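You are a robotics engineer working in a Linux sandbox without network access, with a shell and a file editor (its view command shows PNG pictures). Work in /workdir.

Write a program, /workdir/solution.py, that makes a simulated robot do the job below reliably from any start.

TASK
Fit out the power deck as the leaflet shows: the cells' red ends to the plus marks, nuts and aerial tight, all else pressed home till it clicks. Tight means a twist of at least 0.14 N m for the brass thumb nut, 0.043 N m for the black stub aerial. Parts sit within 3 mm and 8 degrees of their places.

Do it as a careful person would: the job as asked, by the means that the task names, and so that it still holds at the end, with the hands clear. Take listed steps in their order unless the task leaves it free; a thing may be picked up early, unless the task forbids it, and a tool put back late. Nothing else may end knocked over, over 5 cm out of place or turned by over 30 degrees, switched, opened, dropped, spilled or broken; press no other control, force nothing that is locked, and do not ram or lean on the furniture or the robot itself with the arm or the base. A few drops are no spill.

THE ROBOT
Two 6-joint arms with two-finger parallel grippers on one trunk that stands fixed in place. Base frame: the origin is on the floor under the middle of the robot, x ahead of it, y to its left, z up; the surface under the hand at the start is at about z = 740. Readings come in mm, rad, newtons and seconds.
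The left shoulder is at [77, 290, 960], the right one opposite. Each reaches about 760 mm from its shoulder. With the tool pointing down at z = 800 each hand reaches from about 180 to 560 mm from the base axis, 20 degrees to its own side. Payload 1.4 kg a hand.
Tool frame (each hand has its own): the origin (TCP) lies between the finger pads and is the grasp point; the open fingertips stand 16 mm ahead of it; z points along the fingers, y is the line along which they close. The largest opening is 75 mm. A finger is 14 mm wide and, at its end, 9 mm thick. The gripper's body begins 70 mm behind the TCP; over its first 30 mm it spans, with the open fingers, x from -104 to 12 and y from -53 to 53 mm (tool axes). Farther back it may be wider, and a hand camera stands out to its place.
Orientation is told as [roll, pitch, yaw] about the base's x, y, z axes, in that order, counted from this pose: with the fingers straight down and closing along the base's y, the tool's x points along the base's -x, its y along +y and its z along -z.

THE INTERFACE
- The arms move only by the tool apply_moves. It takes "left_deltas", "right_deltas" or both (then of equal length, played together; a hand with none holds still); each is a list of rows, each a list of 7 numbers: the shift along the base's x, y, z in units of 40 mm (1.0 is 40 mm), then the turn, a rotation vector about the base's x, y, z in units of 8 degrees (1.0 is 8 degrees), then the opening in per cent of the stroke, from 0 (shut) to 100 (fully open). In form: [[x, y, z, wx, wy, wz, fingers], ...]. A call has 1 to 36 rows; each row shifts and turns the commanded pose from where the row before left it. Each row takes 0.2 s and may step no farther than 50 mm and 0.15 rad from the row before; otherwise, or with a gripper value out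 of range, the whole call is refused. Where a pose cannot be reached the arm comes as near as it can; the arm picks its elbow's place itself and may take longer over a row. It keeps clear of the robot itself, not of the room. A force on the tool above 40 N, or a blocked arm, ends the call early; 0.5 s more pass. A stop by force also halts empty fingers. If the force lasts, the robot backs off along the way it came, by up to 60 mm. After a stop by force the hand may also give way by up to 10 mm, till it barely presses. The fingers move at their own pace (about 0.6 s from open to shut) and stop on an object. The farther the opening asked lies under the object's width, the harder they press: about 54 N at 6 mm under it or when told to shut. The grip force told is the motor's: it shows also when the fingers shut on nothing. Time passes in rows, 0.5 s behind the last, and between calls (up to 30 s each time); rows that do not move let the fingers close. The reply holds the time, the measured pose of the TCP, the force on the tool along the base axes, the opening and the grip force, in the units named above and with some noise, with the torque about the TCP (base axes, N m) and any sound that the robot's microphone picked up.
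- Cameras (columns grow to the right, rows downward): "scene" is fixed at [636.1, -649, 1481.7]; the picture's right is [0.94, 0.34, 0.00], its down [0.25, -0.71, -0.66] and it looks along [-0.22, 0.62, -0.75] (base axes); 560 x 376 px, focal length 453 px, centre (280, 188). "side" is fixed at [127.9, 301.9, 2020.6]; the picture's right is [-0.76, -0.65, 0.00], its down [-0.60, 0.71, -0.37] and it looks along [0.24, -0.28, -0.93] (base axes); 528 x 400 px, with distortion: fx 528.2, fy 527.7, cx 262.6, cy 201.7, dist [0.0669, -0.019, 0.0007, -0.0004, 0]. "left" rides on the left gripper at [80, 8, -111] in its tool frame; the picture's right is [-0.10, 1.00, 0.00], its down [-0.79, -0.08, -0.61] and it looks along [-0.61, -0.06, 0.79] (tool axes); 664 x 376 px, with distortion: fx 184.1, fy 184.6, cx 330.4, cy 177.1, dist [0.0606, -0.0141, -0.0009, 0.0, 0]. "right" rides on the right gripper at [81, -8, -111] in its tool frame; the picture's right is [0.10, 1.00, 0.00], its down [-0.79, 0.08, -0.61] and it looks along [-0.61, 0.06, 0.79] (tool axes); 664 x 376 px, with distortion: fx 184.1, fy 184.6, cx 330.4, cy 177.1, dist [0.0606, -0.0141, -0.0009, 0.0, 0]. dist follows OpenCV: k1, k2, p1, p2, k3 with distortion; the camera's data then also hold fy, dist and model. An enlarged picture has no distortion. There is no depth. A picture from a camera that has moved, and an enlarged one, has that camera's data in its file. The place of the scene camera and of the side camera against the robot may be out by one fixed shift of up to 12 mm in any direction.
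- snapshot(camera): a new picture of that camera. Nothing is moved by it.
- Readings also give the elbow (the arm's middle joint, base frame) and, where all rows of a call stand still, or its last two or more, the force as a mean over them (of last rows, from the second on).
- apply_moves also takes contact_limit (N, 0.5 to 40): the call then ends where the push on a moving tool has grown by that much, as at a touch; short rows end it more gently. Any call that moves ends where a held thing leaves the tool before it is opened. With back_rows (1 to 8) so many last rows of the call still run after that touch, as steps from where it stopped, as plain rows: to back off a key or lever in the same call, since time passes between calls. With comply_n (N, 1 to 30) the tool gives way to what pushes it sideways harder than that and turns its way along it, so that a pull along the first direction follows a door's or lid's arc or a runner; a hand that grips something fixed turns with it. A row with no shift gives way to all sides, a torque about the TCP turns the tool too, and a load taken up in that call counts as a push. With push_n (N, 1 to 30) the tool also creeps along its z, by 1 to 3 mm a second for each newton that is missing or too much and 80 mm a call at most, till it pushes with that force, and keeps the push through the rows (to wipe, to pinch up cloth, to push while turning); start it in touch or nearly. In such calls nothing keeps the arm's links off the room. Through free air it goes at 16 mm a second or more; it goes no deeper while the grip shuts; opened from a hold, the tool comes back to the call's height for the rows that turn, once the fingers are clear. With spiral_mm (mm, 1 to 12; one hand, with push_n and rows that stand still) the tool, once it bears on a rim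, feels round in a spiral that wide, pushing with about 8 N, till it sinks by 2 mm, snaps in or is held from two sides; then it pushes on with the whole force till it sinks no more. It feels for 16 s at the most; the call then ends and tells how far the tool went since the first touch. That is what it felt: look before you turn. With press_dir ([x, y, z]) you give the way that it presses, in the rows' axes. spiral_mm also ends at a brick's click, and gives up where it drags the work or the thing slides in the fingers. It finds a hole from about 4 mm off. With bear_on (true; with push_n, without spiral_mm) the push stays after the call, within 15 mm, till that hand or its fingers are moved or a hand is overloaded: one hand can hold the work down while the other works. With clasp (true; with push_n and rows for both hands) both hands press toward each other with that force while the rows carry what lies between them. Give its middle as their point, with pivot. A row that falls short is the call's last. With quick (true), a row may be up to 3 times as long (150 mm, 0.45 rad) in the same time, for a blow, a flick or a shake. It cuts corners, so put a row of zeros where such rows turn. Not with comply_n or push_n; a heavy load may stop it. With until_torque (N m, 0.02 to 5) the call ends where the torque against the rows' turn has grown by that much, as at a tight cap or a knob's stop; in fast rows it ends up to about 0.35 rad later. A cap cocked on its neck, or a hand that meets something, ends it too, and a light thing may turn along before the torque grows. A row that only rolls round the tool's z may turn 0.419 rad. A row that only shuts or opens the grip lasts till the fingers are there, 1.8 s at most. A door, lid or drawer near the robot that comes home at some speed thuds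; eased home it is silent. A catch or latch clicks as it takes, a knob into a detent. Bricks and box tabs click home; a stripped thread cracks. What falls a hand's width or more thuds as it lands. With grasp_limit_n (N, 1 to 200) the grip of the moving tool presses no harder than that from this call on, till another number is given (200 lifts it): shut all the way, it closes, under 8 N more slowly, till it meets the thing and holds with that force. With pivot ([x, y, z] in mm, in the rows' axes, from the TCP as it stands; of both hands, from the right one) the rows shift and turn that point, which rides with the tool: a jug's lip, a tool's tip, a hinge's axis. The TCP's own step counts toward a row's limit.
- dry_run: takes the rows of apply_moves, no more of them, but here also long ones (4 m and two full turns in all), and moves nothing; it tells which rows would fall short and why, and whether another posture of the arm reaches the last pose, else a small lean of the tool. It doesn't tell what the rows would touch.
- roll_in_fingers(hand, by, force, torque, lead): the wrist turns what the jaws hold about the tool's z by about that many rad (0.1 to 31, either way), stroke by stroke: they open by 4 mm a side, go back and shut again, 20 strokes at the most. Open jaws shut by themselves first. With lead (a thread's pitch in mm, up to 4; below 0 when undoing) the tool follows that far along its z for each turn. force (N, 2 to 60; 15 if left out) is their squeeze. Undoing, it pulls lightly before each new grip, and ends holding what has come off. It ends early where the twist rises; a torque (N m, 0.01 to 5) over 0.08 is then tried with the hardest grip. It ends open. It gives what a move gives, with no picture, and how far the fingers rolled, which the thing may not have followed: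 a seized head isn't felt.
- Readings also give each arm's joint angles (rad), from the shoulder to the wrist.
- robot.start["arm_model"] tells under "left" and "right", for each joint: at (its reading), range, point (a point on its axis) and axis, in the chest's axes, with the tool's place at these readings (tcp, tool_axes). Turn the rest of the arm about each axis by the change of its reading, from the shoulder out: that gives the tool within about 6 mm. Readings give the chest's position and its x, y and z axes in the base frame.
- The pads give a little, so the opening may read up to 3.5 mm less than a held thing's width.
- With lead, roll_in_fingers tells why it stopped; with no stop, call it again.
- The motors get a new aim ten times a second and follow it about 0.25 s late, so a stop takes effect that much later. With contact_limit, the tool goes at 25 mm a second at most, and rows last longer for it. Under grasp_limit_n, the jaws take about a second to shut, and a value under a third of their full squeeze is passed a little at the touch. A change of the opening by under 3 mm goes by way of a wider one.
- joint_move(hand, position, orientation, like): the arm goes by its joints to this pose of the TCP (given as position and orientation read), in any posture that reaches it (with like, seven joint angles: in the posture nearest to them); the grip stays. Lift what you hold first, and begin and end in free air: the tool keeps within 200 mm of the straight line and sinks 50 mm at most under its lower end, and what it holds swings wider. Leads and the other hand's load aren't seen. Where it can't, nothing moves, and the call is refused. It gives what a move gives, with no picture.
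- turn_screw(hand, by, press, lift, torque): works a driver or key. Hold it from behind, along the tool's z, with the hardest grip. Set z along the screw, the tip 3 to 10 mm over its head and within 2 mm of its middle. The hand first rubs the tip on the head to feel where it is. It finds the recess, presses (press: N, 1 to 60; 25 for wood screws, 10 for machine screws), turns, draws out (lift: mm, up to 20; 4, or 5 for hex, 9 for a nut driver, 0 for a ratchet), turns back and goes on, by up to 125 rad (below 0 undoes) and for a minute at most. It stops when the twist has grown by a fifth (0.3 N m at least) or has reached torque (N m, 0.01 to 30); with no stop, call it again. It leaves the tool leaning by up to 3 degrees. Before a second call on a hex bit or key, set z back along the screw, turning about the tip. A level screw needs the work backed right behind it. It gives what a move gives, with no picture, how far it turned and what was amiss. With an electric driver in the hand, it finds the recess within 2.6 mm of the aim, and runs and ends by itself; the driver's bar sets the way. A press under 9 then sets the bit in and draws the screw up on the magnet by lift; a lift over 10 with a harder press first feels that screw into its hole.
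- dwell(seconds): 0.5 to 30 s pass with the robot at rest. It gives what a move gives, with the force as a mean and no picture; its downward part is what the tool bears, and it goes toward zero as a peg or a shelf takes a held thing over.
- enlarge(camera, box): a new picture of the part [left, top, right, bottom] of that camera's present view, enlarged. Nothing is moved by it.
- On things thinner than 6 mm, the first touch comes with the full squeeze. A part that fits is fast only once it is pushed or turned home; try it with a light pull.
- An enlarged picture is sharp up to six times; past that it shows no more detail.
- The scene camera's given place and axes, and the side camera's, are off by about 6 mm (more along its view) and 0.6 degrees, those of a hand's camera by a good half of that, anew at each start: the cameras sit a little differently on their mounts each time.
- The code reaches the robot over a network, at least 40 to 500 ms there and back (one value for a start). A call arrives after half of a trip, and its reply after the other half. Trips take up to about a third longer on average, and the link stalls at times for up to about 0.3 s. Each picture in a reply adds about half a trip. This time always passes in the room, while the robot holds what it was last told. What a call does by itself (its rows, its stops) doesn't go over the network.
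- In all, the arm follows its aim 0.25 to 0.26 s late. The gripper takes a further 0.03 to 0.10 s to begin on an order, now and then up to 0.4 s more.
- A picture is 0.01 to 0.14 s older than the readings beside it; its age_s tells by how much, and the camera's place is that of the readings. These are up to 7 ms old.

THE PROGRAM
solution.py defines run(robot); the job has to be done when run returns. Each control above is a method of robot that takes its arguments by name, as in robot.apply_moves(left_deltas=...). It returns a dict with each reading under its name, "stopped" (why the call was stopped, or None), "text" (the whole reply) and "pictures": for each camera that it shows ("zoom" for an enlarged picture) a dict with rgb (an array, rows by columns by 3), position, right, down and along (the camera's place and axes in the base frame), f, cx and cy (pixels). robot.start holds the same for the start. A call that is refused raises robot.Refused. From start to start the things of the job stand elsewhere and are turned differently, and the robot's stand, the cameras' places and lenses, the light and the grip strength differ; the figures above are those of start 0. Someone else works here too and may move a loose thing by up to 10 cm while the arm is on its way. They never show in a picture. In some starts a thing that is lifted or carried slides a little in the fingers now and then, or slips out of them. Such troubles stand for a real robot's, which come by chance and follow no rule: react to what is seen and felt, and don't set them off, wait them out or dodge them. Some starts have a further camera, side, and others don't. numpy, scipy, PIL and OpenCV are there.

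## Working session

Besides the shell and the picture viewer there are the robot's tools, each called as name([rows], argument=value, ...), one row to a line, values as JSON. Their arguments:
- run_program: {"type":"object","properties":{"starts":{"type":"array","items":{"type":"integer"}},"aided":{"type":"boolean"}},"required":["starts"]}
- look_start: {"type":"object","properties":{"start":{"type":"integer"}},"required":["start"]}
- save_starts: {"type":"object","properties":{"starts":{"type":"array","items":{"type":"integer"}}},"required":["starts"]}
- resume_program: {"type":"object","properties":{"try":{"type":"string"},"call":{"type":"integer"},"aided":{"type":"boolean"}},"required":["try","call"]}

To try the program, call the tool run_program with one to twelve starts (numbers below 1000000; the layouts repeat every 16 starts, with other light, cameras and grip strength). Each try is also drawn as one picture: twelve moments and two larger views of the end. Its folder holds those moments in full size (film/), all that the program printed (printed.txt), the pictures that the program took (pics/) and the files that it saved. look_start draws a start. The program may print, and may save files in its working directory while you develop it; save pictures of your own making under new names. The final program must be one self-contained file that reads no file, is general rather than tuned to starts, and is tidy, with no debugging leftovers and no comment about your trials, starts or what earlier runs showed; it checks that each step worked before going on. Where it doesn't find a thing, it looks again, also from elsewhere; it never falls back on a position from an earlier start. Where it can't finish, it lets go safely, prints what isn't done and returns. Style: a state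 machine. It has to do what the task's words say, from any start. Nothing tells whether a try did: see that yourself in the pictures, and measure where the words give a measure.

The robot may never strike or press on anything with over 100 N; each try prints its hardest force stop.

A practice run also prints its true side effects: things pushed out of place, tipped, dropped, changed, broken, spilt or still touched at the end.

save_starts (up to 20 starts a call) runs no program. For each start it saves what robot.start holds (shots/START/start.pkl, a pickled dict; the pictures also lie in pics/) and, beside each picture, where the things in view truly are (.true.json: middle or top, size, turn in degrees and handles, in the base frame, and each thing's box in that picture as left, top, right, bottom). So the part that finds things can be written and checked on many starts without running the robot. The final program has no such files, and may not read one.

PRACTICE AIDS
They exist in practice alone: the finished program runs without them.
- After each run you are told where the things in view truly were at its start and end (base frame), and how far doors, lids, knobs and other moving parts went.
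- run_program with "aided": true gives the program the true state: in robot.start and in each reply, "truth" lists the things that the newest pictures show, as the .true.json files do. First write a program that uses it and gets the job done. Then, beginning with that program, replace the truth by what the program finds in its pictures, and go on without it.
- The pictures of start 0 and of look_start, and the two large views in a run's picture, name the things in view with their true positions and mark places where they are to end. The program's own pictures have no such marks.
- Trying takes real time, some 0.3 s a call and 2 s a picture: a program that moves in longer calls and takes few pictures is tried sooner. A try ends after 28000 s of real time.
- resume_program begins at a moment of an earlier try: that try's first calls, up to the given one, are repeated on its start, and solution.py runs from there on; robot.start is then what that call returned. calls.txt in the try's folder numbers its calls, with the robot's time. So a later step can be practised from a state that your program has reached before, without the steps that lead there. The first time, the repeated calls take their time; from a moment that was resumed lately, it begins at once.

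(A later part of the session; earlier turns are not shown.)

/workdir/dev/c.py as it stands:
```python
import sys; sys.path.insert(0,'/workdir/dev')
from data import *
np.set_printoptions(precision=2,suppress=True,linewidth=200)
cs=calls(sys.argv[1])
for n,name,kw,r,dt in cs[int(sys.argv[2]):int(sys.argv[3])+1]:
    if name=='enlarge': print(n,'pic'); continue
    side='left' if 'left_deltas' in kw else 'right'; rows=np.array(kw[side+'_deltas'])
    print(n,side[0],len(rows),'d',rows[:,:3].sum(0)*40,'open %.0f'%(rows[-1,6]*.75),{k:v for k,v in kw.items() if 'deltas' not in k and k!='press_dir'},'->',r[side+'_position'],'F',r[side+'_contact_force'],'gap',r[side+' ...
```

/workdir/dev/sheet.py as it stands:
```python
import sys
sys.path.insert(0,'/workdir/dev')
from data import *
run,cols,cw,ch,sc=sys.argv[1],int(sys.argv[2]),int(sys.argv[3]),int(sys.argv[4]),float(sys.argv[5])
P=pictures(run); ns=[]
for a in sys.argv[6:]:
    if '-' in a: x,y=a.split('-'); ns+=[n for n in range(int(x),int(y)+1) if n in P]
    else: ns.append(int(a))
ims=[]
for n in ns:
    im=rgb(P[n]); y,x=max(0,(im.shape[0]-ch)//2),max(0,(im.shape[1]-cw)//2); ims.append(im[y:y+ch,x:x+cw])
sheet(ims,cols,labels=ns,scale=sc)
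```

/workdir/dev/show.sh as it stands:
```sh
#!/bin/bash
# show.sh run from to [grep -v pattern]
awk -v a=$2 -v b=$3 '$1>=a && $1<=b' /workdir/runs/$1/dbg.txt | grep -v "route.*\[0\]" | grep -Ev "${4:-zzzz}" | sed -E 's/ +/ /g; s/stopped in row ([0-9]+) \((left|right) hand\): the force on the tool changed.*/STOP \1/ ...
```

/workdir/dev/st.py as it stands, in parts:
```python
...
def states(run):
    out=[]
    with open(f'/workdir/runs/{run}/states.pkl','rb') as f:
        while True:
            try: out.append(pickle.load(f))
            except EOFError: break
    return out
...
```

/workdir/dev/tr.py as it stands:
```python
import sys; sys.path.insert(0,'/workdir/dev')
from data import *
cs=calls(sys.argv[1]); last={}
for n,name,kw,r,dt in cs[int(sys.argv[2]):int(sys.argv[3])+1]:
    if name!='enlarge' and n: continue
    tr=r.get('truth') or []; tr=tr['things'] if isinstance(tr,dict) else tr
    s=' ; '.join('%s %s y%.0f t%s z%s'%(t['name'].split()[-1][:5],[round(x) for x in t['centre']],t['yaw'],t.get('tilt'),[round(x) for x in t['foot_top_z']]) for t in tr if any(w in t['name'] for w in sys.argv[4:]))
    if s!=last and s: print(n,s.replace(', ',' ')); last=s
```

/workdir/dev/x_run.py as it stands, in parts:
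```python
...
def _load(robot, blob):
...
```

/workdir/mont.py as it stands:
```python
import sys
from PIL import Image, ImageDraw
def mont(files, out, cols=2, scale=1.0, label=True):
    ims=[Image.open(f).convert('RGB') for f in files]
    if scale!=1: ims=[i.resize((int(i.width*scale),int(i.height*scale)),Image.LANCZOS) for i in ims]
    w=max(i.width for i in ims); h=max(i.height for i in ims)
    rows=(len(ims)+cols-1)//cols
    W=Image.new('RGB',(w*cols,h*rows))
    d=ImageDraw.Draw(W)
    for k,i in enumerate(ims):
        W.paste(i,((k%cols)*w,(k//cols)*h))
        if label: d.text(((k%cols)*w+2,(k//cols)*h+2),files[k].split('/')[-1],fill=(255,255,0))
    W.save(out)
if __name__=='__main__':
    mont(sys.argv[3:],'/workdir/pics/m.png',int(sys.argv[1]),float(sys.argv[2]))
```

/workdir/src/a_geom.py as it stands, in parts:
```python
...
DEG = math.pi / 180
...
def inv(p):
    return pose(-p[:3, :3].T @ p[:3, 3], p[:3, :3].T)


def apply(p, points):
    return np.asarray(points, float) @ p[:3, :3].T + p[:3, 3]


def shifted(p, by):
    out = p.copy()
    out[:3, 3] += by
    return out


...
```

View /workdir/runs/018_start67/film.png

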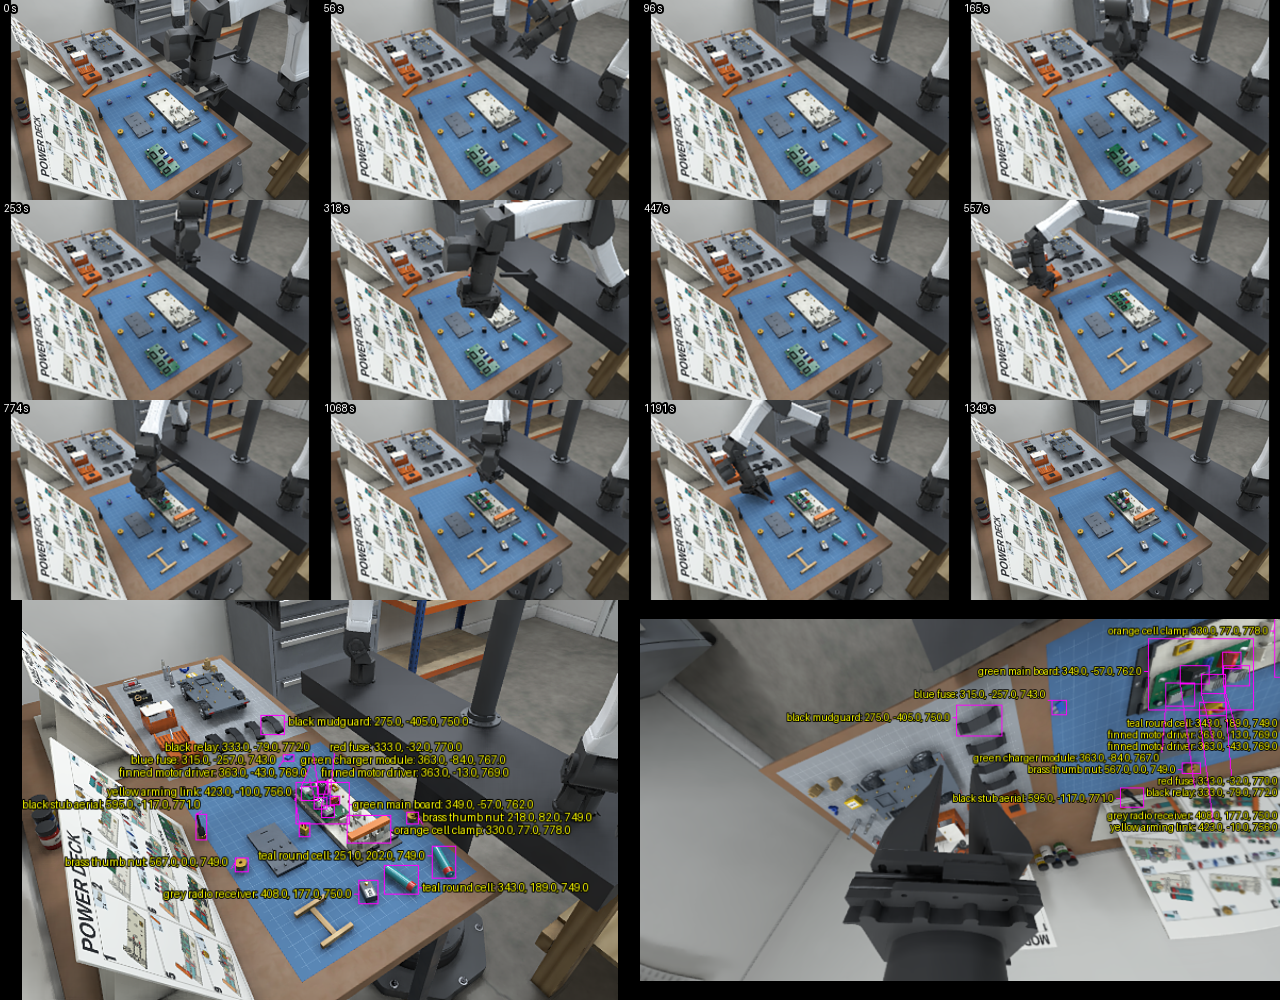

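```bash
cd /workdir && W=150 dev/show.sh 018_start69 89 150 'route'; python3 dev/tr.py 018_start69 89 150 'main board' nut; W=150 dev/show.sh 018_start66 86 125 'route'; python3 dev/tr.py 018_start66 86 175 'main board'; python3 dev/sheet.py 018_start69 3 440 250 0.66 104 106 115 117 132 134
```

```text
89 sight left score 0.00 0 [0. 0. 0.] [0. 0. 0.]
89 observe left [-150.22 211.49 7.32] [('thumb nut', 0.88), ('board', 0.77)]
89 plan board left tilt 22.5 cost 2.26 seat (46, 19, 8) spare 1.05 width 45.7 [ 17.92 -29. 14.45] 0.3
91 sight left score 0.00 0 [0. 0. 0.] [0. 0. 0.]
91 close 0.76 0.92 [ 1.34 1.11 -0.6 0.03 -0.02 0.29] lowest 9.42
97 pick miss [-0.71 0.95 0.24] touch False False gap 44.4 [ 1.7 -0.18 0.38]
100 sight left score 0.78 337 [-0.63 -0.37 0.14] [ 0.08 -0. -0. ]
100 held 0.69 0.93 [-0.72 -0.17 -0.56 -0.03 0.14 -0.48] 44.4
100 align [ 0.78 -0.6 -10.72 0.39 -0.38 -0.05]
102 sight left score 0.80 168 [-0.43 -0.17 0.45] [0.03 0.01 0.09]
102 held 0.7 0.92 [-0.01 0.01 0.01 -0.01 0.05 -0.01] 44.4
102 align [ 0.28 -0.36 -0.06 0.12 -0.12 -0.07]
109 at [-0.27 0.49 1.07] [ 0.04 -0.06 0.09] F [ 0.3 -0.1 7.9] lag [-0.25 0.09 -3.32]
111 pressed True 0.97 [-2.1 2.7 7.3]
115 sight left score 0.49 1102 [-1.38 0.33 0.38] [ 0.21 -0.25 0.62]
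115 result board 0.71 [0.58 1.48 1.18] [-0.13 0.07 0.03] True
115 == choose t 345.6 cpu 135
117 sight left score 0.84 1500 [ 0.06 0.66 -0.64] [ 0.25 0.18 -0.28]
117 observe left [-170.81 14.32 1.67] [('thumb nut', 0.96), ('relay', 0.94)]
117 plan thumb nut left tilt 0.0 cost 0.4 seat (-6, 0, 9.7) spare 1.7 width 22.2 [ 0. 0. 28.] 0.3
119 sight left score 0.75 189 [1.07 0.4 0.08] [-0.08 -0.05 0.1 ]
119 close 0.76 0.95 [-0.8 -1.1 -1.53 -0.76 6.95 -6.69] lowest -0.94
126 pick miss [-0.28 0.75 0.23] touch False False gap 20.6 [-0.99 0.33 0.47]
129 sight left score 0.76 730 [ 0.78 1.59 -0.7 ] [ 0.04 -0.23 0.2 ]
129 held 0.65 0.92 [-0.11 0. 0.15 -0.13 0.8 0.01] 20.6
129 align [ 1.24 -0.98 -7.94 -0.68 -0.1 -0.23]
131 sight left score 0.72 658 [0.5 0.65 0.08] [ 0. -0.06 0.05]
131 held 0.69 0.89 [-0.12 0.01 0.21 -0.03 -0.06 -0.01] 20.6
131 align [ 0.11 0.82 -0.89 -0.1 0.11 0.17]
137 sight left score 0.71 604 [ 0.82 -0.22 -0.29] [ 0.18 0.07 -0.03]
137 held 0.69 0.89 [-0.06 -0.03 0.3 0.04 0.45 -0.01] 20.6
137 at [0.96 0.12 4.19] [-0.15 0.46 -0.07] F [ 0.7 -0.7 6. ] lag [-0.29 0.46 -3.27]
140 sight left score 0.72 602 [ 0.2 -0.37 -0.47] [0.17 0.07 0.03]
140 held 0.68 0.88 [-0.15 -0.05 0.21 0.09 0.08 0.01] 20.6
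140 at [1.19 0.17 4.09] [-0.35 0.42 -0.27] F [-1.3 1.5 8.3] lag [-0.08 0.07 -4.81]
143 sight left score 0.72 607 [ 0.07 -0.59 0.29] [ 0.08 0.02 -0.04]
143 held 0.55 0.81 [-0.18 -0.06 0.1 0.08 0.04 0.02] 20.6
143 at [ 1.09 -0.12 4.8 ] [-0.35 0.3 -0.33] F [ 3.3 -3.3 10.9] lag [ 0.35 -0.21 -4.8 ]
144 replan tilt 1.3 cost 0.17 (98, 0, 9.7)
146 sight left score 0.21 737 [-2.33 -0.87 -0.57] [-0.03 -0.06 0.18]
146 held 0.67 0.86 [ 0.53 -0.05 -0.76 0.26 0.3 -0. ] 20.6
146 align [-2.18 -1.72 -8.1 0.31 -0.36 0.01]
150 sight left score 0.22 672 [ 1.61 -3.52 -0.17] [0.17 0.09 0.01]
150 held 0.69 0.88 [-0.13 0.01 -0.09 0.05 -0.82 0. ] 20.6
150 align [-0.51 -0.6 -2.26 0.08 0.81 0.17]
89 board [591 189 755] y-103 t0 z[750 761] ; nut [394 212 749] y-27 t0 z[740 758] ; nut [645 38 749] y-102 t0 z[740 758]
100 board [398 -5 786] y-90 t1 z[780 792] ; nut [394 212 749] y-27 t0 z[740 758] ; nut [645 38 749] y-102 t0 z[740 758]
102 board [399 -6 776] y-90 t0 z[770 781] ; nut [394 212 749] y-27 t0 z[740 758] ; nut [645 38 749] y-102 t0 z[740 758]
115 board [400 -6 762] y-90 t0 z[757 768] ; nut [394 212 749] y-27 t0 z[740 758] ; nut [645 38 749] y-102 t0 z[740 758]
129 board [400 -6 762] y-90 t0 z[757 768] ; nut [379 47 788] y-88 t0 z[779 797] ; nut [645 38 749] y-102 t0 z[740 758]
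131 board [400 -6 762] y-90 t0 z[757 768] ; nut [380 45 781] y-88 t1 z[772 791] ; nut [645 38 749] y-102 t0 z[740 758]
137 board [400 -6 762] y-90 t0 z[757 768] ; nut [380 46 773] y-88 t0 z[764 782] ; nut [645 38 749] y-102 t0 z[740 758]
143 board [400 -6 762] y-90 t0 z[757 768] ; nut [380 46 773] y-87 t0 z[764 782] ; nut [645 38 749] y-102 t0 z[740 758]
146 board [426 -90 778] y-60 t0 z[772 784] ; nut [383 -56 788] y-57 t1 z[779 797] ; nut [645 38 749] y-102 t0 z[740 758]
150 board [425 -91 774] y-60 t2 z[767 782] ; nut [381 -57 783] y-57 t2 z[773 792] ; nut [645 38 749] y-102 t0 z[740 758]
86 sight left score 0.93 683 [-0.36 0.3 0.67] [ 0.08 -0.01 0.11]
86 held 0.66 0.92 [ 0.06 0.01 -0.09 0. -0.01 0.02] 46.2
86 align [ 0.25 -0.78 1.92 0.18 -0.3 -0.79]
94 push 34.2 [ 1.2 -2.5 7.4] [-0.96 -0.34 -5.18] 46.2
95 push 31.33 [ 3.2 -3.5 4.6] [-1.42 -0.58 -4.75] 46.2
96 push 28.56 [ 2.3 -1.7 6.6] [-1.48 -0.6 -4.19] 46.1
97 push 28.26 [ 2.8 -3.7 11.1] [-1.61 -0.93 -6.1 ] 46.1
97 at [-1.78 -0.4 3.06] [ 0.13 -0.12 0.73] F [ 2.8 -3.7 11.1] lag [-1.61 -0.93 -6.1 ]
98 pressed True 2.91 [ 3. -3.2 10.4]
102 sight left score 0.79 1153 [1.93 0.58 0.48] [-0.38 0.34 0.04]
102 result board 0.72 [-0.87 -1.52 4.42] [4.2 0.32 2.31] True
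109 push 36.28 [ 0.6 -2.7 9. ] [-0.17 -0.13 -5.34] 0.0
110 push 36.06 [-2.6 1.9 9.4] [-0.12 -0.29 -7.04] 0.0
111 push 35.43 [-2.7 1.1 11.3] [-0.26 -0.55 -8.98] 0.0
112 push 35.24 [-1.4 -0.4 14.6] [ -0.08 -0.63 -10.69] 0.0
113 push 34.7 [-0.9 -1.7 16.7] [ -0. -0.93 -12.52] 0.0
114 push 34.51 [-0.6 -3.9 20.6] [ -0.31 -1.14 -14.35] 0.0
115 push 33.9 [-2.4 -1.5 23. ] [ -0.01 -1.35 -15.99] 0.0
116 push 32.7 [-2.5 -2. 25.4] [ 0.17 -2.1 -17.62] 0.0
117 push 32.61 [-1.9 -2.2 25.6] [ 0.39 -2.68 -19.41] 0.0
118 push 31.09 [-1.7 -3.6 29. ] [ 1.28 -3.56 -20.43] 0.0
119 push 29.48 [-3.2 -2.8 28.2] [ 1.8 -4.16 -20.49] 0.0
120 push 27.5 [-2.8 -2.2 29.8] [ 2.17 -5.04 -20.87] 0.0
121 push 26.99 [-2.5 -3. 32.3] [ 2.18 -5.84 -22.69] 0.0
121 pushed False [-2.5 -3. 32.3]
124 sight left score 0.71 878 [ 0.9 -1.62 0.02] [ 0.05 -0.16 -0.28]
124 result board 0.74 [-0.97 -1.22 4.74] [4.49 0.25 2.16] False
86 board [399 -5 774] y-89 t0 z[769 780]
102 board [397 -5 767] y-88 t5 z[757 777]
124 board [398 -5 767] y-88 t5 z[757 777]
147 board [399 -5 767] y-89 t4 z[757 777]
173 board [400 -5 762] y-90 t0 z[757 768]Traceback (most recent call last):
  File "/workdir/dev/sheet.py", line 11, in <module>
    im=rgb(P[n]); y,x=max(0,(im.shape[0]-ch)//2),max(0,(im.shape[1]-cw)//2); ims.append(im[y:y+ch,x:x+cw])
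           ~^^^
KeyError: 104
```

```bash
cd /workdir && python3 dev/c.py 018_start69 143 145;  python3 dev/c.py 018_start66 86 98; python3 dev/sheet.py 018_start69 3 440 250 0.66 115 131 137 143 146 150; cp pics/m.png pics/m1.png; python3 dev/sheet.py 018_start66 2 660 376 1 86 102; python3 mont.py 1 1 pics/m1.png pics/m.png
```

```text
143 pic
144 l 2 d [-0.17  0.23 14.79] open 0 {} -> [380.1, 51.9, 797.0] F [-0.8, 0.6, -3.5] gap 20.6 50.6  
145 l 11 d [   0.69 -102.93    8.92] open 0 {} -> [381.9, -51.0, 808.1] F [-4.7, 4.4, -3.0] gap 20.6 50.9  
86 pic
87 l 1 d [ 0.59 -0.55  0.64] open 0 {} -> [402.2, -18.8, 789.7] F [-3.6, 3.6, -0.3] gap 46.2 60.0  
88 l 1 d [-1.11  0.8   0.07] open 0 {} -> [400.5, -17.8, 788.9] F [1.8, -2.1, -0.9] gap 46.2 60.3  
89 l 1 d [ 0.3  -0.31  0.7 ] open 0 {} -> [401.2, -18.3, 789.8] F [-0.4, 0.0, -0.5] gap 46.2 59.6  
90 l 1 d [-0.52  0.44 -2.6 ] open 0 {} -> [401.0, -18.3, 788.1] F [0.4, 0.1, 0.5] gap 46.2 60.4  
91 l 1 d [ 0.02 -0.06 -2.58] open 0 {} -> [400.7, -18.4, 785.7] F [2.9, -3.8, -0.8] gap 46.2 59.7  
92 l 1 d [ 0.12 -0.02 -2.58] open 0 {} -> [400.9, -17.8, 784.6] F [-2.3, 2.8, 1.9] gap 46.2 60.0  
93 l 1 d [-0.36  0.24 -2.64] open 0 {} -> [400.5, -17.2, 784.4] F [3.0, -3.6, 5.8] gap 46.2 59.8  
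94 l 1 d [-0.06 -0.03 -2.24] open 0 {} -> [400.6, -17.1, 783.7] F [1.2, -2.5, 7.4] gap 46.2 60.0  
95 l 1 d [-0.05 -0.03 -2.26] open 0 {} -> [401.0, -16.9, 781.0] F [3.2, -3.5, 4.6] gap 46.2 59.7  
96 l 1 d [-0.06 -0.03 -2.24] open 0 {} -> [401.0, -16.9, 778.2] F [2.3, -1.7, 6.6] gap 46.1 59.9  
97 l 1 d [-0.06 -0.02 -2.21] open 0 {} -> [401.1, -16.6, 777.9] F [2.8, -3.7, 11.1] gap 46.1 59.6  
98 l 1 d [ 1.09  0.59 -0.03] open 0 {} -> [401.1, -16.5, 777.9] F [3.0, -3.2, 10.4] gap 46.1 60.0  
```

View /workdir/pics/m.png

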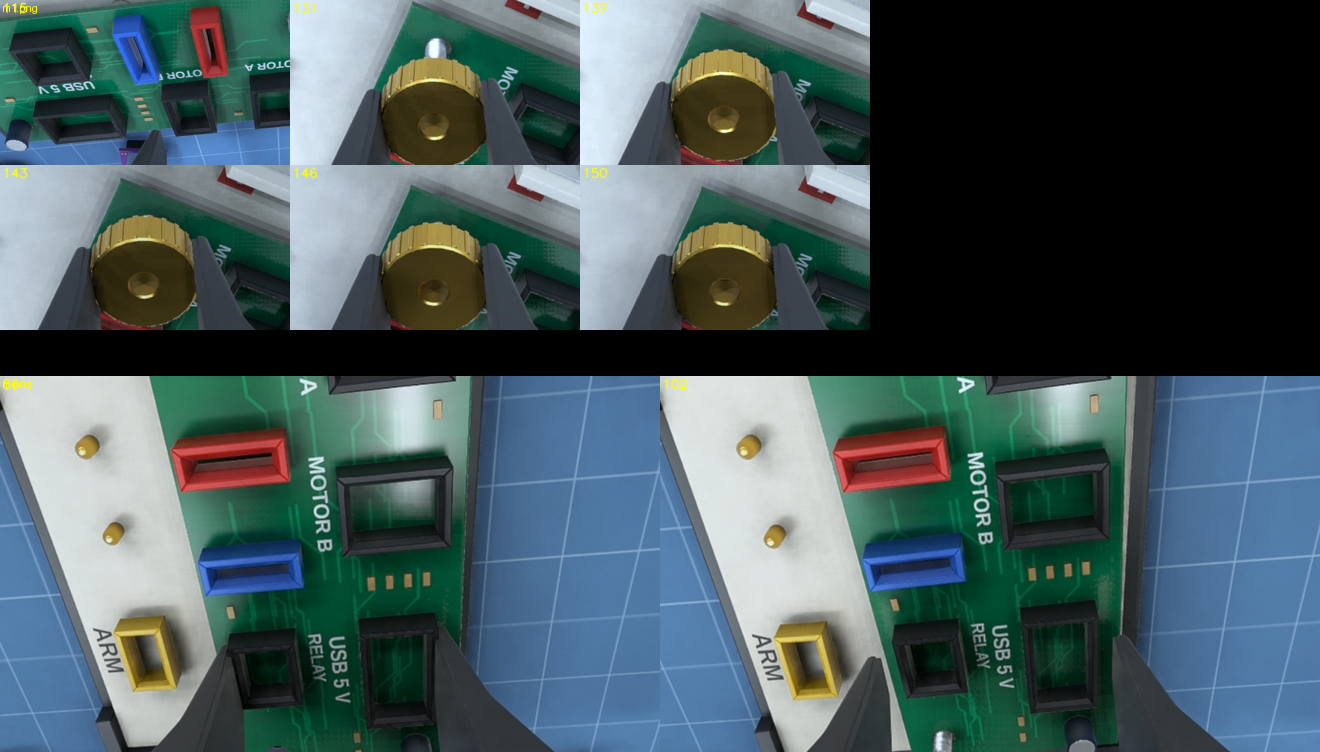

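```bash
cd /workdir && W=120 dev/show.sh 018_start64 404 448 'route|push'; python3 dev/tr.py 018_start64 404 484 receiver; for a in "66 404 436" "77 622 673" "76 355 404" "70 458 478"; do set -- $a; echo; W=120 dev/show.sh 018_start$1 $2 $3 'route|push |sight|held'; python3 dev/tr.py 018_start$1 $2 $3 receiver; done
```

```text
407 pick miss [-0.73 -0.39 3.11] touch True True gap 34.9 [ 0.17 -0.3 2.44]
410 sight left score 0.70 607 [ 0.21 0.49 -0.78] [0. 0.1 0. ]
410 held 0.74 0.88 [ 0.91 -0.17 -3.59 -0.07 0.16 -0.16] 34.9
410 align [ 1.51 -0.33 -12.96 0.29 -0.1 -0.19]
413 sight left score 0.79 806 [-1.08 0.69 -1.64] [-0.17 -0.24 -0.04]
413 held 0.6 0.8 [ 0.29 0. 0.16 -0.26 3.01 -0.1 ] 34.9
413 align [-0.1 -0.3 0.49 -0.23 -2.69 -0.02]
416 sight left score 0.77 751 [-0.53 -0.02 -1.46] [-0.16 -0.09 -0.03]
416 held 0.69 0.86 [-0.55 0.03 0.09 0.04 -3.2 -0.13] 34.9
416 align [-0.07 0.59 -0.53 0.33 3.33 -0.1 ]
424 at [-1. -0.18 5. ] [ 0.42 0.14 -0.24] F [-2. -1. 11.5] lag [ 1.94 -0.07 -4.7 ]
426 at [-0.18 0.22 5.46] [ 0.4 0.08 -0.47] F [-3.3 1.9 10.1] lag [ 1.57 -0.09 -4.98]
428 at [-0.16 0.69 5.19] [ 0.48 0.02 -0.58] F [ 0.1 -1.6 9.5] lag [ 1.33 0.27 -4.99]
429 replan tilt 14.98 cost 3.1563017 (30, -33, 0)
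431 sight left score 0.80 619 [-0.06 1.07 -0.15] [-0.02 0.02 -0.04]
431 held 0.62 0.79 [ 0.52 0.04 0. -0.12 2.73 0.05] 34.9
431 align [ 0.97 -0.01 -7. -0.33 -2.09 0.34]
435 sight left score 0.73 851 [-0.14 0.11 -0.72] [-0.24 -0.12 -0.02]
435 held 0.71 0.88 [-0.47 -0.01 -0.04 0.02 -2.67 -0.07] 34.9
435 align [ 0.91 -0.3 1.12 0.15 2.74 0.11]
437 sight left score 0.78 831 [-0.34 0.47 -0.36] [-0.05 -0.03 -0.11]
437 held 0.73 0.89 [ 0.08 0.01 -0.09 0.03 -0.04 0.03] 34.9
437 align [ 0.52 0.66 -0.45 0.31 0.48 -0.12]
442 at [-0.81 -0.82 5.57] [0.3 0.09 0.19] F [-0.3 -0.7 9.3] lag [ 1.96 -0.72 -4.91]
444 at [-0.52 -0.28 5.8 ] [ 0.24 0.05 -0.02] F [-1. -0.6 8.7] lag [ 1.93 -0.76 -4.79]
447 at [-0.53 0.22 5.4 ] [0.2 0.29 0.13] F [-4. 3.4 10.8] lag [ 2.22 -0.5 -6.23]
448 replan tilt 15.01 cost 5.156362 (30, -33, 0)
410 recei [344 -90 784] y-90 t1 z[774 795]
413 recei [345 -90 771] y-90 t0 z[761 782]
416 recei [344 -90 772] y-90 t3 z[761 783]
431 recei [344 -90 779] y-91 t0 z[768 790]
435 recei [344 -90 770] y-90 t2 z[760 781]
437 recei [345 -91 772] y-90 t0 z[762 783]
450 recei [345 -91 779] y-90 t1 z[768 789]
453 recei [345 -90 772] y-90 t1 z[761 783]
466 recei [345 -89 778] y-90 t0 z[767 788]
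470 recei [344 -91 773] y-91 t2 z[762 783]
473 recei [345 -90 773] y-90 t0 z[763 784]

406 align [-1.11 0.18 -6.27 0.46 0.13 -0.56]
410 align [-0.13 0.92 0.33 0.05 -0.27 -0.2 ]
413 at [ 0.08 -0.23 7.25] [-0.19 -0.05 0.25] F [ 1.2 -2.1 8.5] lag [ 0.09 0.8 -3.04]
415 at [-0.48 0.21 7.57] [-0.07 0.07 0.22] F [-0.2 -0.1 11. ] lag [-0.2 0.54 -5.04]
418 at [-1.31 0.63 7.4 ] [0.01 0.26 0.36] F [ 1.1 -1. 12.9] lag [-0.01 0.53 -6.96]
419 replan tilt 0.6 cost 4.27 (30, -33, 0)
421 align [ 0.54 -0.75 -4.16 -0.44 0.04 -0.07]
423 align [ 0.36 0.96 -0.84 -0.19 -0.06 -0.13]
428 said snap
429 at [0.64 0.76 0.34] [ 0.37 -0.27 0.36] F [-0.1 1.6 5.5] lag [-0.95 2.98 -2.75]
431 pressed True -0.37 [-2. 1.5 5.6]
435 result receiver 0.82 [0.38 0.71 1.53] [-2.07 -0.18 0.17] True
435 == choose t 1193.7 cpu 259
406 recei [348 8 782] y-90 t0 z[771 792]
410 recei [347 8 776] y-90 t0 z[765 786]
421 recei [346 9 780] y-90 t1 z[769 791]
423 recei [347 8 777] y-90 t1 z[766 787]
435 recei [347 7 765] y-90 t2 z[754 776]

622 pick miss [-0.14 0.21 -0.26] touch False False gap 34.8 [-0.12 0.03 0.34]
625 align [ -0.55 -0.34 -11.21 0.21 0.89 -0.04]
627 align [ 0.32 0.17 -0.31 -0.11 -0.11 -0.04]
632 at [ 0.43 -0.34 5.28] [-0.38 0.17 0.17] F [-0.2 1.5 9.4] lag [ 1.07 -0.1 -5.12]
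634 at [ 0.33 -0.92 4.7 ] [-0.36 0.03 0.12] F [-1.3 1.9 8.6] lag [ 1.5 0.09 -4.72]
636 at [ 1.28 -1.39 5.84] [-0.45 0.17 0.12] F [ 2.9 -1.3 12.1] lag [ 2.07 0.49 -5.21]
637 replan tilt 0.84 cost 1.8447676 (30, -33, 0)
639 align [ 1.12 1.6 -6.08 0.06 -0.37 -0.03]
641 align [ 0.26 0.61 -1.17 0.14 0.32 -0. ]
646 at [ 0.29 -0.7 5.86] [ 0.27 -0.16 0.01] F [ 0.6 -0.6 10. ] lag [ 0.93 0.32 -4.93]
648 at [ 0.75 -0.63 5.8 ] [ 0.13 -0.2 -0.07] F [-0.6 0.9 8.7] lag [ 1.26 0.49 -5.23]
650 at [ 0.44 -0.55 5.84] [-0.05 0.11 0.21] F [0.1 0.6 9. ] lag [ 1.43 0.53 -4.87]
651 replan tilt 0.98 cost 3.6950617 (30, -33, 0)
653 align [ 1.12 1.81 -5.55 0.03 0.02 -0.08]
656 align [ 1.24 0.96 -0.7 -0.03 -0.02 -0.07]
660 align [ 0.05 0.51 0.15 -0.08 0.07 -0.22]
665 said snap
667 at [-0.1 1.26 -0.78] [ 0.36 -0.02 0.33] F [ 1.8 -0.9 5.4] lag [-0.72 2.16 -2.9 ]
669 pressed True -1.07 [-3.6 2.5 7. ]
673 result receiver 0.74 [-0.23 0.5 -0.15] [ 0.02 -0.21 0.09] True
673 == choose t 1590.0 cpu 514
673 TIME
625 recei [347 11 783] y-90 t0 z[772 793]
627 recei [346 11 772] y-90 t1 z[761 782]
639 recei [345 9 778] y-90 t1 z[767 788]
641 recei [346 10 773] y-90 t0 z[762 783]
653 recei [345 9 777] y-90 t1 z[766 788]
656 recei [345 10 772] y-90 t1 z[762 783]
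660 recei [346 10 771] y-90 t1 z[761 782]
673 recei [347 10 760] y-90 t0 z[749 770]

358 align [ 1.16 0.24 -6.44 0.13 0.52 -0.39]
362 align [-0.85 0.2 0.21 -0.1 0.25 0.1 ]
368 at [ 0.25 -0.1 -0.46] [ 0.21 0.12 -0.15] F [-2.6 -0.8 7.9] lag [ 0.79 -0.62 -0.69]
371 pressed False 0.53 [-7.3 -4.7 20.6]
375 result receiver 0.73 [-0.32 0.45 -0.27] [ 0.21 -0.64 0.16] False
379 said snap
386 pushed False [-6.8 -5. 34.5]
389 result receiver 0.56 [ 0.07 0.01 -0.21] [0.09 0.11 0.11] False
400 pushed False [-5. -4.3 33.4]
403 result receiver 0.62 [0.02 0.26 0.06] [ 0.26 -0.05 0.19] False
403 == choose t 1049.0 cpu 221
358 recei [343 217 778] y-45 t0 z[767 788]
362 recei [345 217 771] y-45 t0 z[761 782]
375 recei [344 218 759] y-45 t0 z[749 770]
389 recei [344 218 760] y-45 t0 z[749 770]

459 pick miss [-0.82 0.27 3.71] touch True False gap 21.0 [-1.09 -1.28 2.35]
463 align [-1.74 -0.15 -7.86 0.19 0.9 0.17]
466 align [-0.13 0.67 1.22 0.53 0.32 0.21]
471 said snap
473 at [-0.95 -0.56 0.16] [-0.11 -0.14 0.41] F [-2.5 -3.6 11. ] lag [ 1.01 -1.45 -1.61]
474 pressed True 0.55 [-0.5 -4.6 14.1]
478 result receiver 0.82 [-0.7 0.22 0.75] [ 0.22 -0.47 0.95] True
478 == choose t 1415.6 cpu 342
463 recei [299 -140 779] y-90 t4 z[767 790]
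466 recei [297 -141 770] y-90 t3 z[758 781]
478 recei [297 -140 760] y-89 t0 z[749 770]
```

```bash
cd /workdir && cat > dev/bias.py <<'E'
exec(open('/workdir/dev/st.py').read()); import os
rows=[]
for run in sorted(r for r in os.listdir('/workdir/runs') if r.startswith(sys.argv[1])):
    pick=None; last=None
    for n,name,kind,blob in states(run):
        if name=='carry' and last=='pick': pick=_load(None,blob)[0].move.hand.held.pose
        if name=='release' and last=='press':
            job=_load(None,blob)[0]; h=job.move.hand; tool=shifted(h.tool,[0,0,h.GIVE*h.force[2]]); K=job.part.kind
            true=apply(inv(tool)@job.move.goal,K.middle)
            rows.append('%-8s %s %s%2.0f home %d vis %s pick %s F %.0f'%(kind[:8],run[-2:],h.side[0],h.held.tilt/DEG,job.part.home,np.round(apply(h.held.pose,K.middle)-true,1),np.round(apply(pick,K.middle)-true,1),h.force[2]))
        last=name
print('\n'.join(sorted(rows)))
E
python3 dev/bias.py 018 | sed -E 's/ +/ /g'; python3 dev/tr.py 018_start66 170 440 deck | head
```

```text
arming l 64 r 2 home 1 vis [ 1.2 0.4 -2.5] pick [ 1. 0.4 -1.8] F 11
arming l 70 r 2 home 1 vis [ 1.6 0.2 -4. ] pick [ 1.5 0.2 -3. ] F 20
arming l 76 l22 home 1 vis [-0.5 -0.6 -1.5] pick [ 0.6 -0.6 -3.6] F 20
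board 64 l23 home 1 vis [ 0.2 -0. -0.5] pick [-0.2 0.2 -0.7] F 6
board 65 l 5 home 1 vis [-0.3 -0.4 1. ] pick [-0.8 -0.4 -1.5] F 7
board 66 l 0 home 1 vis [ 1.9 -0.4 -2.9] pick [ 0.8 -0.4 -3.4] F 10
board 67 l 0 home 1 vis [-0.1 0.1 -0.5] pick [ 0.4 -0.1 -0.3] F 7
board 68 l 0 home 1 vis [-0.8 0.4 -0.8] pick [-1.5 0.3 -0.2] F 7
board 69 l23 home 1 vis [-1.5 -0.2 -0.4] pick [-0.7 -0. 0.1] F 7
board 70 l15 home 1 vis [ 0.5 0.3 -0.5] pick [ 0.1 0.3 -0.4] F 8
board 72 l 0 home 1 vis [-0.2 0. 0.1] pick [-0.6 0. -0.2] F 5
board 73 l30 home 1 vis [-1.1 0.3 -0.2] pick [-0.5 0.4 -0.2] F 7
board 76 l 0 home 1 vis [-0.4 -0. -1.1] pick [-0. -0. -1.] F 10
board 77 l 0 home 1 vis [ 0.5 -0.5 -0.4] pick [ 0.3 -0.5 -0.8] F 8
board 78 l 0 home 1 vis [-0.1 0. 0.3] pick [-0.5 -0.2 0.1] F 7
cell 77 l 2 home 1 vis [0.1 0.5 0.2] pick [ 0.4 0.6 -0. ] F 10
cell 77 r16 home 1 vis [0.3 0.1 1.1] pick [ 1.5 0. -1.3] F 7
charger 65 r 1 home 1 vis [ 0.5 0.1 -1.4] pick [-0.5 0.2 -0.5] F 7
charger 67 r 1 home 1 vis [ 1.4 0.3 -0.7] pick [ 0.1 0.5 -0.1] F 10
charger 68 r 1 home 1 vis [ 0.5 0.2 -1.8] pick [ 0. 0.2 -1.8] F 7
charger 72 l 7 home 1 vis [-0.1 -0.4 -0.6] pick [-0.9 -0.5 0.1] F 7
charger 78 r 1 home 1 vis [ 0.9 0.3 -2.3] pick [ 0.5 0.6 -1.9] F 8
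clamp 65 r15 home 1 vis [ 0.4 -0. -0.4] pick [ 0.5 -0.1 0.9] F 6
clamp 67 r 6 home 1 vis [ 0.1 -1.5 -0.3] pick [-0.1 -1.5 -1.5] F 9
clamp 68 r 0 home 1 vis [-0.3 0.3 1. ] pick [-0.3 0.1 1.5] F 5
clamp 72 r22 home 1 vis [-0.2 -0.2 -1. ] pick [-1.8 -0.4 -1.9] F 8
clamp 73 r 0 home 1 vis [ 0.5 -0.9 1.1] pick [ 0.5 -0.9 0.9] F 8
clamp 77 r22 home 1 vis [ 0.2 -0.8 -0.2] pick [ 0.8 -0.8 0.5] F 8
clamp 78 r38 home 1 vis [-0. -0.5 -0.1] pick [ 0.7 -0.4 0.9] F 8
driver 65 l 0 home 0 vis [ 1.4 -0.3 -0.1] pick [ 1.7 -0.4 -0.3] F 20
driver 65 r 7 home 1 vis [ 0.1 0.6 -0.2] pick [ 0.9 0.3 -2.3] F 7
driver 67 r 2 home 1 vis [-0.9 0.3 0.7] pick [-0.2 0.3 -1.3] F 8
driver 67 r 7 home 1 vis [ 0. -0.4 -0.5] pick [-0.1 -0.5 -0.2] F 7
driver 68 r 0 home 1 vis [1.1 0.1 0.2] pick [ 2.2 0. -1.1] F 7
driver 68 r 6 home 0 vis [ 1.8 0.9 -0.5] pick [ 1.9 0.8 -2.9] F 20
driver 72 r 1 home 1 vis [-0.2 0. -0.2] pick [ 0.5 -0. -1.9] F 6
driver 73 r 0 home 1 vis [-0.4 -0. 0. ] pick [ 0.3 -0.1 -1.4] F 8
driver 73 r 1 home 1 vis [-0.7 0.4 0.5] pick [-0.3 0.3 -0.9] F 6
driver 78 l 1 home 1 vis [0.8 0.1 0.1] pick [-0.9 0.1 0.4] F 9
driver 78 r 0 home 1 vis [ 0.2 0.4 -0.5] pick [-0.2 0.4 -0.2] F 6
receiver 66 l 0 home 1 vis [-0.7 0.4 0.4] pick [ 0.8 0.5 -0.9] F 6
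receiver 69 l16 home 0 vis [-1.2 -1.2 4.2] pick [-1. -1.2 3.8] F 22
receiver 70 r15 home 1 vis [ 1.1 -0.6 -0.3] pick [ 0.5 -0.3 -2.3] F 14
receiver 76 l15 home 0 vis [ 1.3 -0.6 -0.2] pick [ 2.1 -0.6 -2.3] F 21
receiver 77 l 1 home 1 vis [-1.2 -0.9 1.1] pick [-0.7 -0.8 2.5] F 7
red fuse 67 r 3 home 1 vis [ 2.2 0.3 -1.7] pick [10.2 0.3 -6.3] F 9
red fuse 77 l 6 home 1 vis [ 1.3 0.9 -1.8] pick [-2.8 0.9 -2.3] F 9
relay 67 l 1 home 1 vis [ 1. -0.5 0.2] pick [ 1.7 -0.8 0.4] F 9
relay 68 r 2 home 1 vis [ 1.7 -0.7 -1.8] pick [ 1.6 -0.6 -0.7] F 16
relay 72 r 2 home 1 vis [0.8 0.6 0.1] pick [ 1. 0.5 -0.9] F 12
173 deck [380 40 761] y-90 t0 z[744 778]
375 deck [380 40 761] y-90 t0 z[744 779]
382 deck [380 37 765] y-90 t2 z[744 787]
421 deck [380 38 765] y-90 t2 z[744 787]
435 deck [380 37 765] y-90 t2 z[744 787]
```

```bash
cd /workdir && W=130 dev/show.sh 018_start66 364 392 'route'; python3 dev/c.py 018_start66 374 383; python3 dev/tr.py 018_start66 360 392 nut deck | cut -c1-150; W=130 dev/show.sh 018_start64 176 268 'route|sight'; python3 dev/tr.py 018_start64 176 368 nut | cut -c1-150
```

```text
364 sight left score 0.82 594 [-0.2 0.47 2.05] [0.36 0.05 0.16]
364 held 0.61 0.91 [ 0.16 -0.01 -0.18 0.07 0.03 -0.01] 20.1
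364 align [-1.26 1.94 -0.05 -0.2 -0.4 -0.24]
368 sight left score 0.86 603 [-1.09 -0.29 1.25] [0.37 0.13 0.04]
368 held 0.59 0.88 [ 0.14 -0. -0.14 0.07 0.08 0. ] 20.1
368 align [-0.51 1.15 -0.95 -0.18 -0.28 -0.31]
375 sight left score 0.85 664 [-0.69 0.19 1.51] [0.29 0.15 0.16]
375 held 0.49 0.82 [ 0.02 -0.04 -0.04 0.22 0.25 -0.02] 20.1
375 at [0.04 0.12 5.84] [-0.18 0.19 0.23] F [ 2.3 -1.8 5.6] lag [-1.75 2.68 -4.11]
376 span 12 9
378 first [ 1.34 -0.82 1.81] [ 4.8 -2.4 -2.5] [-0.1 -0.02 0.05]
382 sight left score 0.76 746 [ 2.63 4.79 -5.07] [0.03 0.84 0.87]
382 result thumb nut 0.65 [-0.28 -0.24 6.1 ] [-0.72 0.42 0.43] False
382 TROUBLE Blocked('a pose is out of reach')
384 sight left score 0.76 874 [ 1.86 4.81 -5.49] [-0.13 0.86 0.93]
384 result thumb nut 0.75 [-0.16 -0.28 6.1 ] [-1.42 0.69 -0.09] False
384 TROUBLE Blocked('a pose is out of reach')
386 sight left score 0.81 1192 [ 1.71 4.69 -5.27] [-0.05 1.03 1.02]
386 result thumb nut 0.66 [-0.23 -0.35 5.83] [-1.12 0.85 -0.16] False
386 TROUBLE Blocked('a pose is out of reach')
388 sight left score 0.83 1351 [ 1.09 4.68 -5.26] [-0.05 1.03 1.03]
388 result thumb nut 0.65 [-0.23 -0.3 6.2 ] [-1.3 1.21 0.14] False
388 TROUBLE Blocked('a pose is out of reach')
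390 sight left score 0.82 1434 [ 0.55 4.52 -4.88] [-0.09 0.99 0.96]
390 result thumb nut 0.68 [ 0.07 -0.66 4.64] [-2.75 0.46 -0.05] False
390 GIVE UP the thumb nut would not go home
390 == choose t 1084.9 cpu 224
392 sight left score 0.71 1537 [ 0.5 0.94 -0.92] [-0.59 0.19 -0.46]
392 observe left [-234.06 15.06 2.83] [('red fuse', 1.0), ('receiver', 0.82), ('cell', 0.76)]
392 plan receiver left tilt 0.0 cost 2.25 seat (30, -33, 0) spare 3.5 width 22.0 [ 0. 0. 21.5] 0.3
374 l 1 d [-0.27  0.25 -2.53] open 0 {} -> [383.5, -49.2, 790.9] F [2.3, -1.8, 5.6] gap 20.1 59.7  
375 pic
376 l 2 d [ 1.13 -1.9  -0.02] open 0 {} -> [383.9, -49.4, 790.7] F [-2.2, 2.3, 3.9] gap 20.1 59.7  
377 l 1 d [0. 0. 0.] open 0 {'grasp_limit_n': 12} -> [384.0, -49.5, 790.8] F [-0.5, 1.5, 5.5] gap 20.8 15.0  
378 l 15 d [ 0.63  0.03 -1.09] open 0 {} -> [384.8, -49.5, 784.7] F [4.8, -2.4, -2.5] gap 20.9 11.0  
379 l 1 d [ 1.22 -1.12 -1.  ] open 0 {} -> [385.8, -52.0, 784.7] F [-0.6, -1.5, -1.9] gap 20.9 10.7  
380 l 1 d [0. 0. 0.] open 29 {'grasp_limit_n': 200} -> [385.9, -52.6, 783.4] F [0.7, -1.2, -1.9] gap 28.7 0.1  
381 l 3 d [-0.    0.09 15.72] open 29 {} -> [385.3, -51.3, 799.0] F [-1.3, 0.4, 0.1] gap 28.7 0.0  
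382 pic
383 l 3 d [ 0.67 -1.8  23.54] open 29 {} -> [385.3, -52.4, 822.6] F [-0.1, -1.2, -0.5] gap 28.7 0.0  
361 nut [381 -57 791] y-160 t0 z[782 800] ; nut [380 46 768] y138 t0 z[759 777] ; deck [380 40 761] y-90 t0 z[744 778]
364 nut [381 -60 779] y-161 t0 z[770 788] ; nut [380 46 768] y138 t0 z[759 777] ; deck [380 40 761] y-90 t0 z[744 778]
368 nut [380 -59 780] y-161 t0 z[771 790] ; nut [380 46 768] y138 t0 z[759 777] ; deck [380 40 761] y-90 t0 z[744 778]
375 nut [379 -58 773] y-161 t0 z[764 782] ; nut [380 46 768] y138 t0 z[759 777] ; deck [380 40 761] y-90 t0 z[744 779]
382 nut [380 -60 780] y125 t2 z[771 790] ; nut [380 44 772] y138 t2 z[762 781] ; deck [380 37 765] y-90 t2 z[744 787]
392 nut [380 -60 780] y125 t2 z[771 790] ; nut [380 44 772] y138 t2 z[762 781]
176 first [0.62 0.7 1.02] [ 3.2 1. -3.2] [-0.07 -0.01 0.08]
180 result thumb nut 0.58 [0.37 0.16 4.38] [-0.17 0.26 0.05] False
186 stroke 0 27 lag 0.0110 T [-0.08 -0.09 0.04] F [ 1.1 -0.4 5.2] [-0.04 -0.54 -1.21] 20.7
190 stroke 1 27 lag 0.0035 T [-0.07 0.13 0.05] F [ 3. 0.8 -1. ] [-0.42 -0.79 -0.63] 20.8
194 stroke 2 27 lag 0.0036 T [-0.07 -0.01 0.04] F [ 0.9 -0.2 3.6] [-0.35 -0.47 0.17] 20.8
198 stroke 3 27 lag 0.0082 T [-0.11 0.06 0.04] F [ 3.3 -0.8 3.2] [-0.58 0.34 -0.36] 20.8
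202 stroke 4 27 lag 0.0101 T [-0.08 -0.1 0.04] F [ 0.3 -0.8 3. ] [-0.16 -0.67 0.79] 20.9
206 stroke 5 27 lag 0.0036 T [-0.06 -0.04 0.06] F [ 2.5 1.2 -0.4] [ 0.03 -1.5 0.59] 20.9
210 stroke 6 27 lag 0.0066 T [-0.09 -0.06 -0.01] F [1.1 0.8 2.5] [-0.23 -0.97 0.35] 20.9
214 stroke 7 27 lag 0.0049 T [-0.06 -0.11 0.01] F [0.7 0.6 2. ] [ 0.37 -1.51 0.92] 21.0
218 stroke 8 27 lag 0.0047 T [-0.05 -0.03 0.04] F [-0.4 -1.3 3. ] [-0.68 -1.14 0.59] 21.0
222 stroke 9 27 lag 0.0062 T [ 0.02 -0.04 0.08] F [0.8 0.5 1.6] [-0.59 -1.69 0.88] 21.2
226 stroke 10 27 lag 0.0101 T [ 0.05 -0.04 0.1 ] F [-1.6 -0.2 -0.1] [ 0.03 -2.29 1.82] 21.3
230 stroke 11 27 lag 0.0135 T [ 0.02 -0.01 0.1 ] F [ 0.9 -0.1 -1.8] [-0.68 -0.3 0.99] 21.1
234 stroke 12 27 lag 0.0068 T [ 0.02 -0.06 0.07] F [-0.6 0.2 -0.8] [ 0.18 -1.24 1.6 ] 20.9
238 stroke 13 27 lag 0.0019 T [-0.04 -0.04 0.05] F [1. 0. 1.3] [-0.09 -2.21 1.47] 20.9
242 stroke 14 27 lag 0.0093 T [-0.03 -0.08 0.02] F [ 1.1 -0.1 1.1] [-0.03 -1.21 1.68] 21.4
246 stroke 15 27 lag 0.0030 T [ 0. -0.11 0.04] F [-0.4 -0.2 -1.1] [-0.18 -1.17 1.67] 21.0
250 result thumb nut 0.6 [-0.26 0.26 0.65] [ 0.37 0.34 -0.06] False
257 stroke 0 28 lag 0.0066 T [ 0. -0.05 0.02] F [-0.9 -0.6 -1.1] [-0.42 -0.72 1.79] 20.9
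261 stroke 1 28 lag 0.0141 T [-0.02 -0.01 0. ] F [ 2.2 0.9 -2.4] [ 0.07 -0.32 1.25] 21.3
265 said stopped in row 22 (right hand): the held thing left the tool; the commanded pose is now th 
265 TROUBLE Dropped('a part slipped out of the fingers')
268 result thumb nut 0.79 [ 0.04 -0.07 0.43] [0.26 1.11 0.02] False
268 == choose t 780.7 cpu 214
180 nut [280 40 749] y147 t0 z[740 758] ; nut [380 -158 772] y107 t0 z[763 781]
250 nut [280 40 749] y147 t0 z[740 758] ; nut [380 -158 768] y-45 t0 z[759 777]
268 nut [280 40 749] y147 t0 z[740 758] ; nut [379 -158 768] y-48 t0 z[759 777]
283 nut [381 -56 789] y150 t0 z[780 798] ; nut [379 -158 768] y-48 t0 z[759 777]
287 nut [382 -53 780] y150 t2 z[771 790] ; nut [379 -158 768] y-48 t0 z[759 777]
291 nut [382 -54 781] y150 t2 z[771 790] ; nut [379 -158 768] y-48 t0 z[759 777]
298 nut [379 -54 773] y150 t0 z[764 782] ; nut [379 -158 768] y-48 t0 z[759 777]
306 nut [380 -54 772] y-68 t0 z[763 781] ; nut [380 -158 768] y-47 t0 z[759 777]
358 nut [380 -54 768] y130 t0 z[759 777] ; nut [380 -158 768] y-47 t0 z[759 777]
367 nut [379 -55 768] y130 t0 z[759 777] ; nut [379 -159 768] y-47 t0 z[759 777]
```

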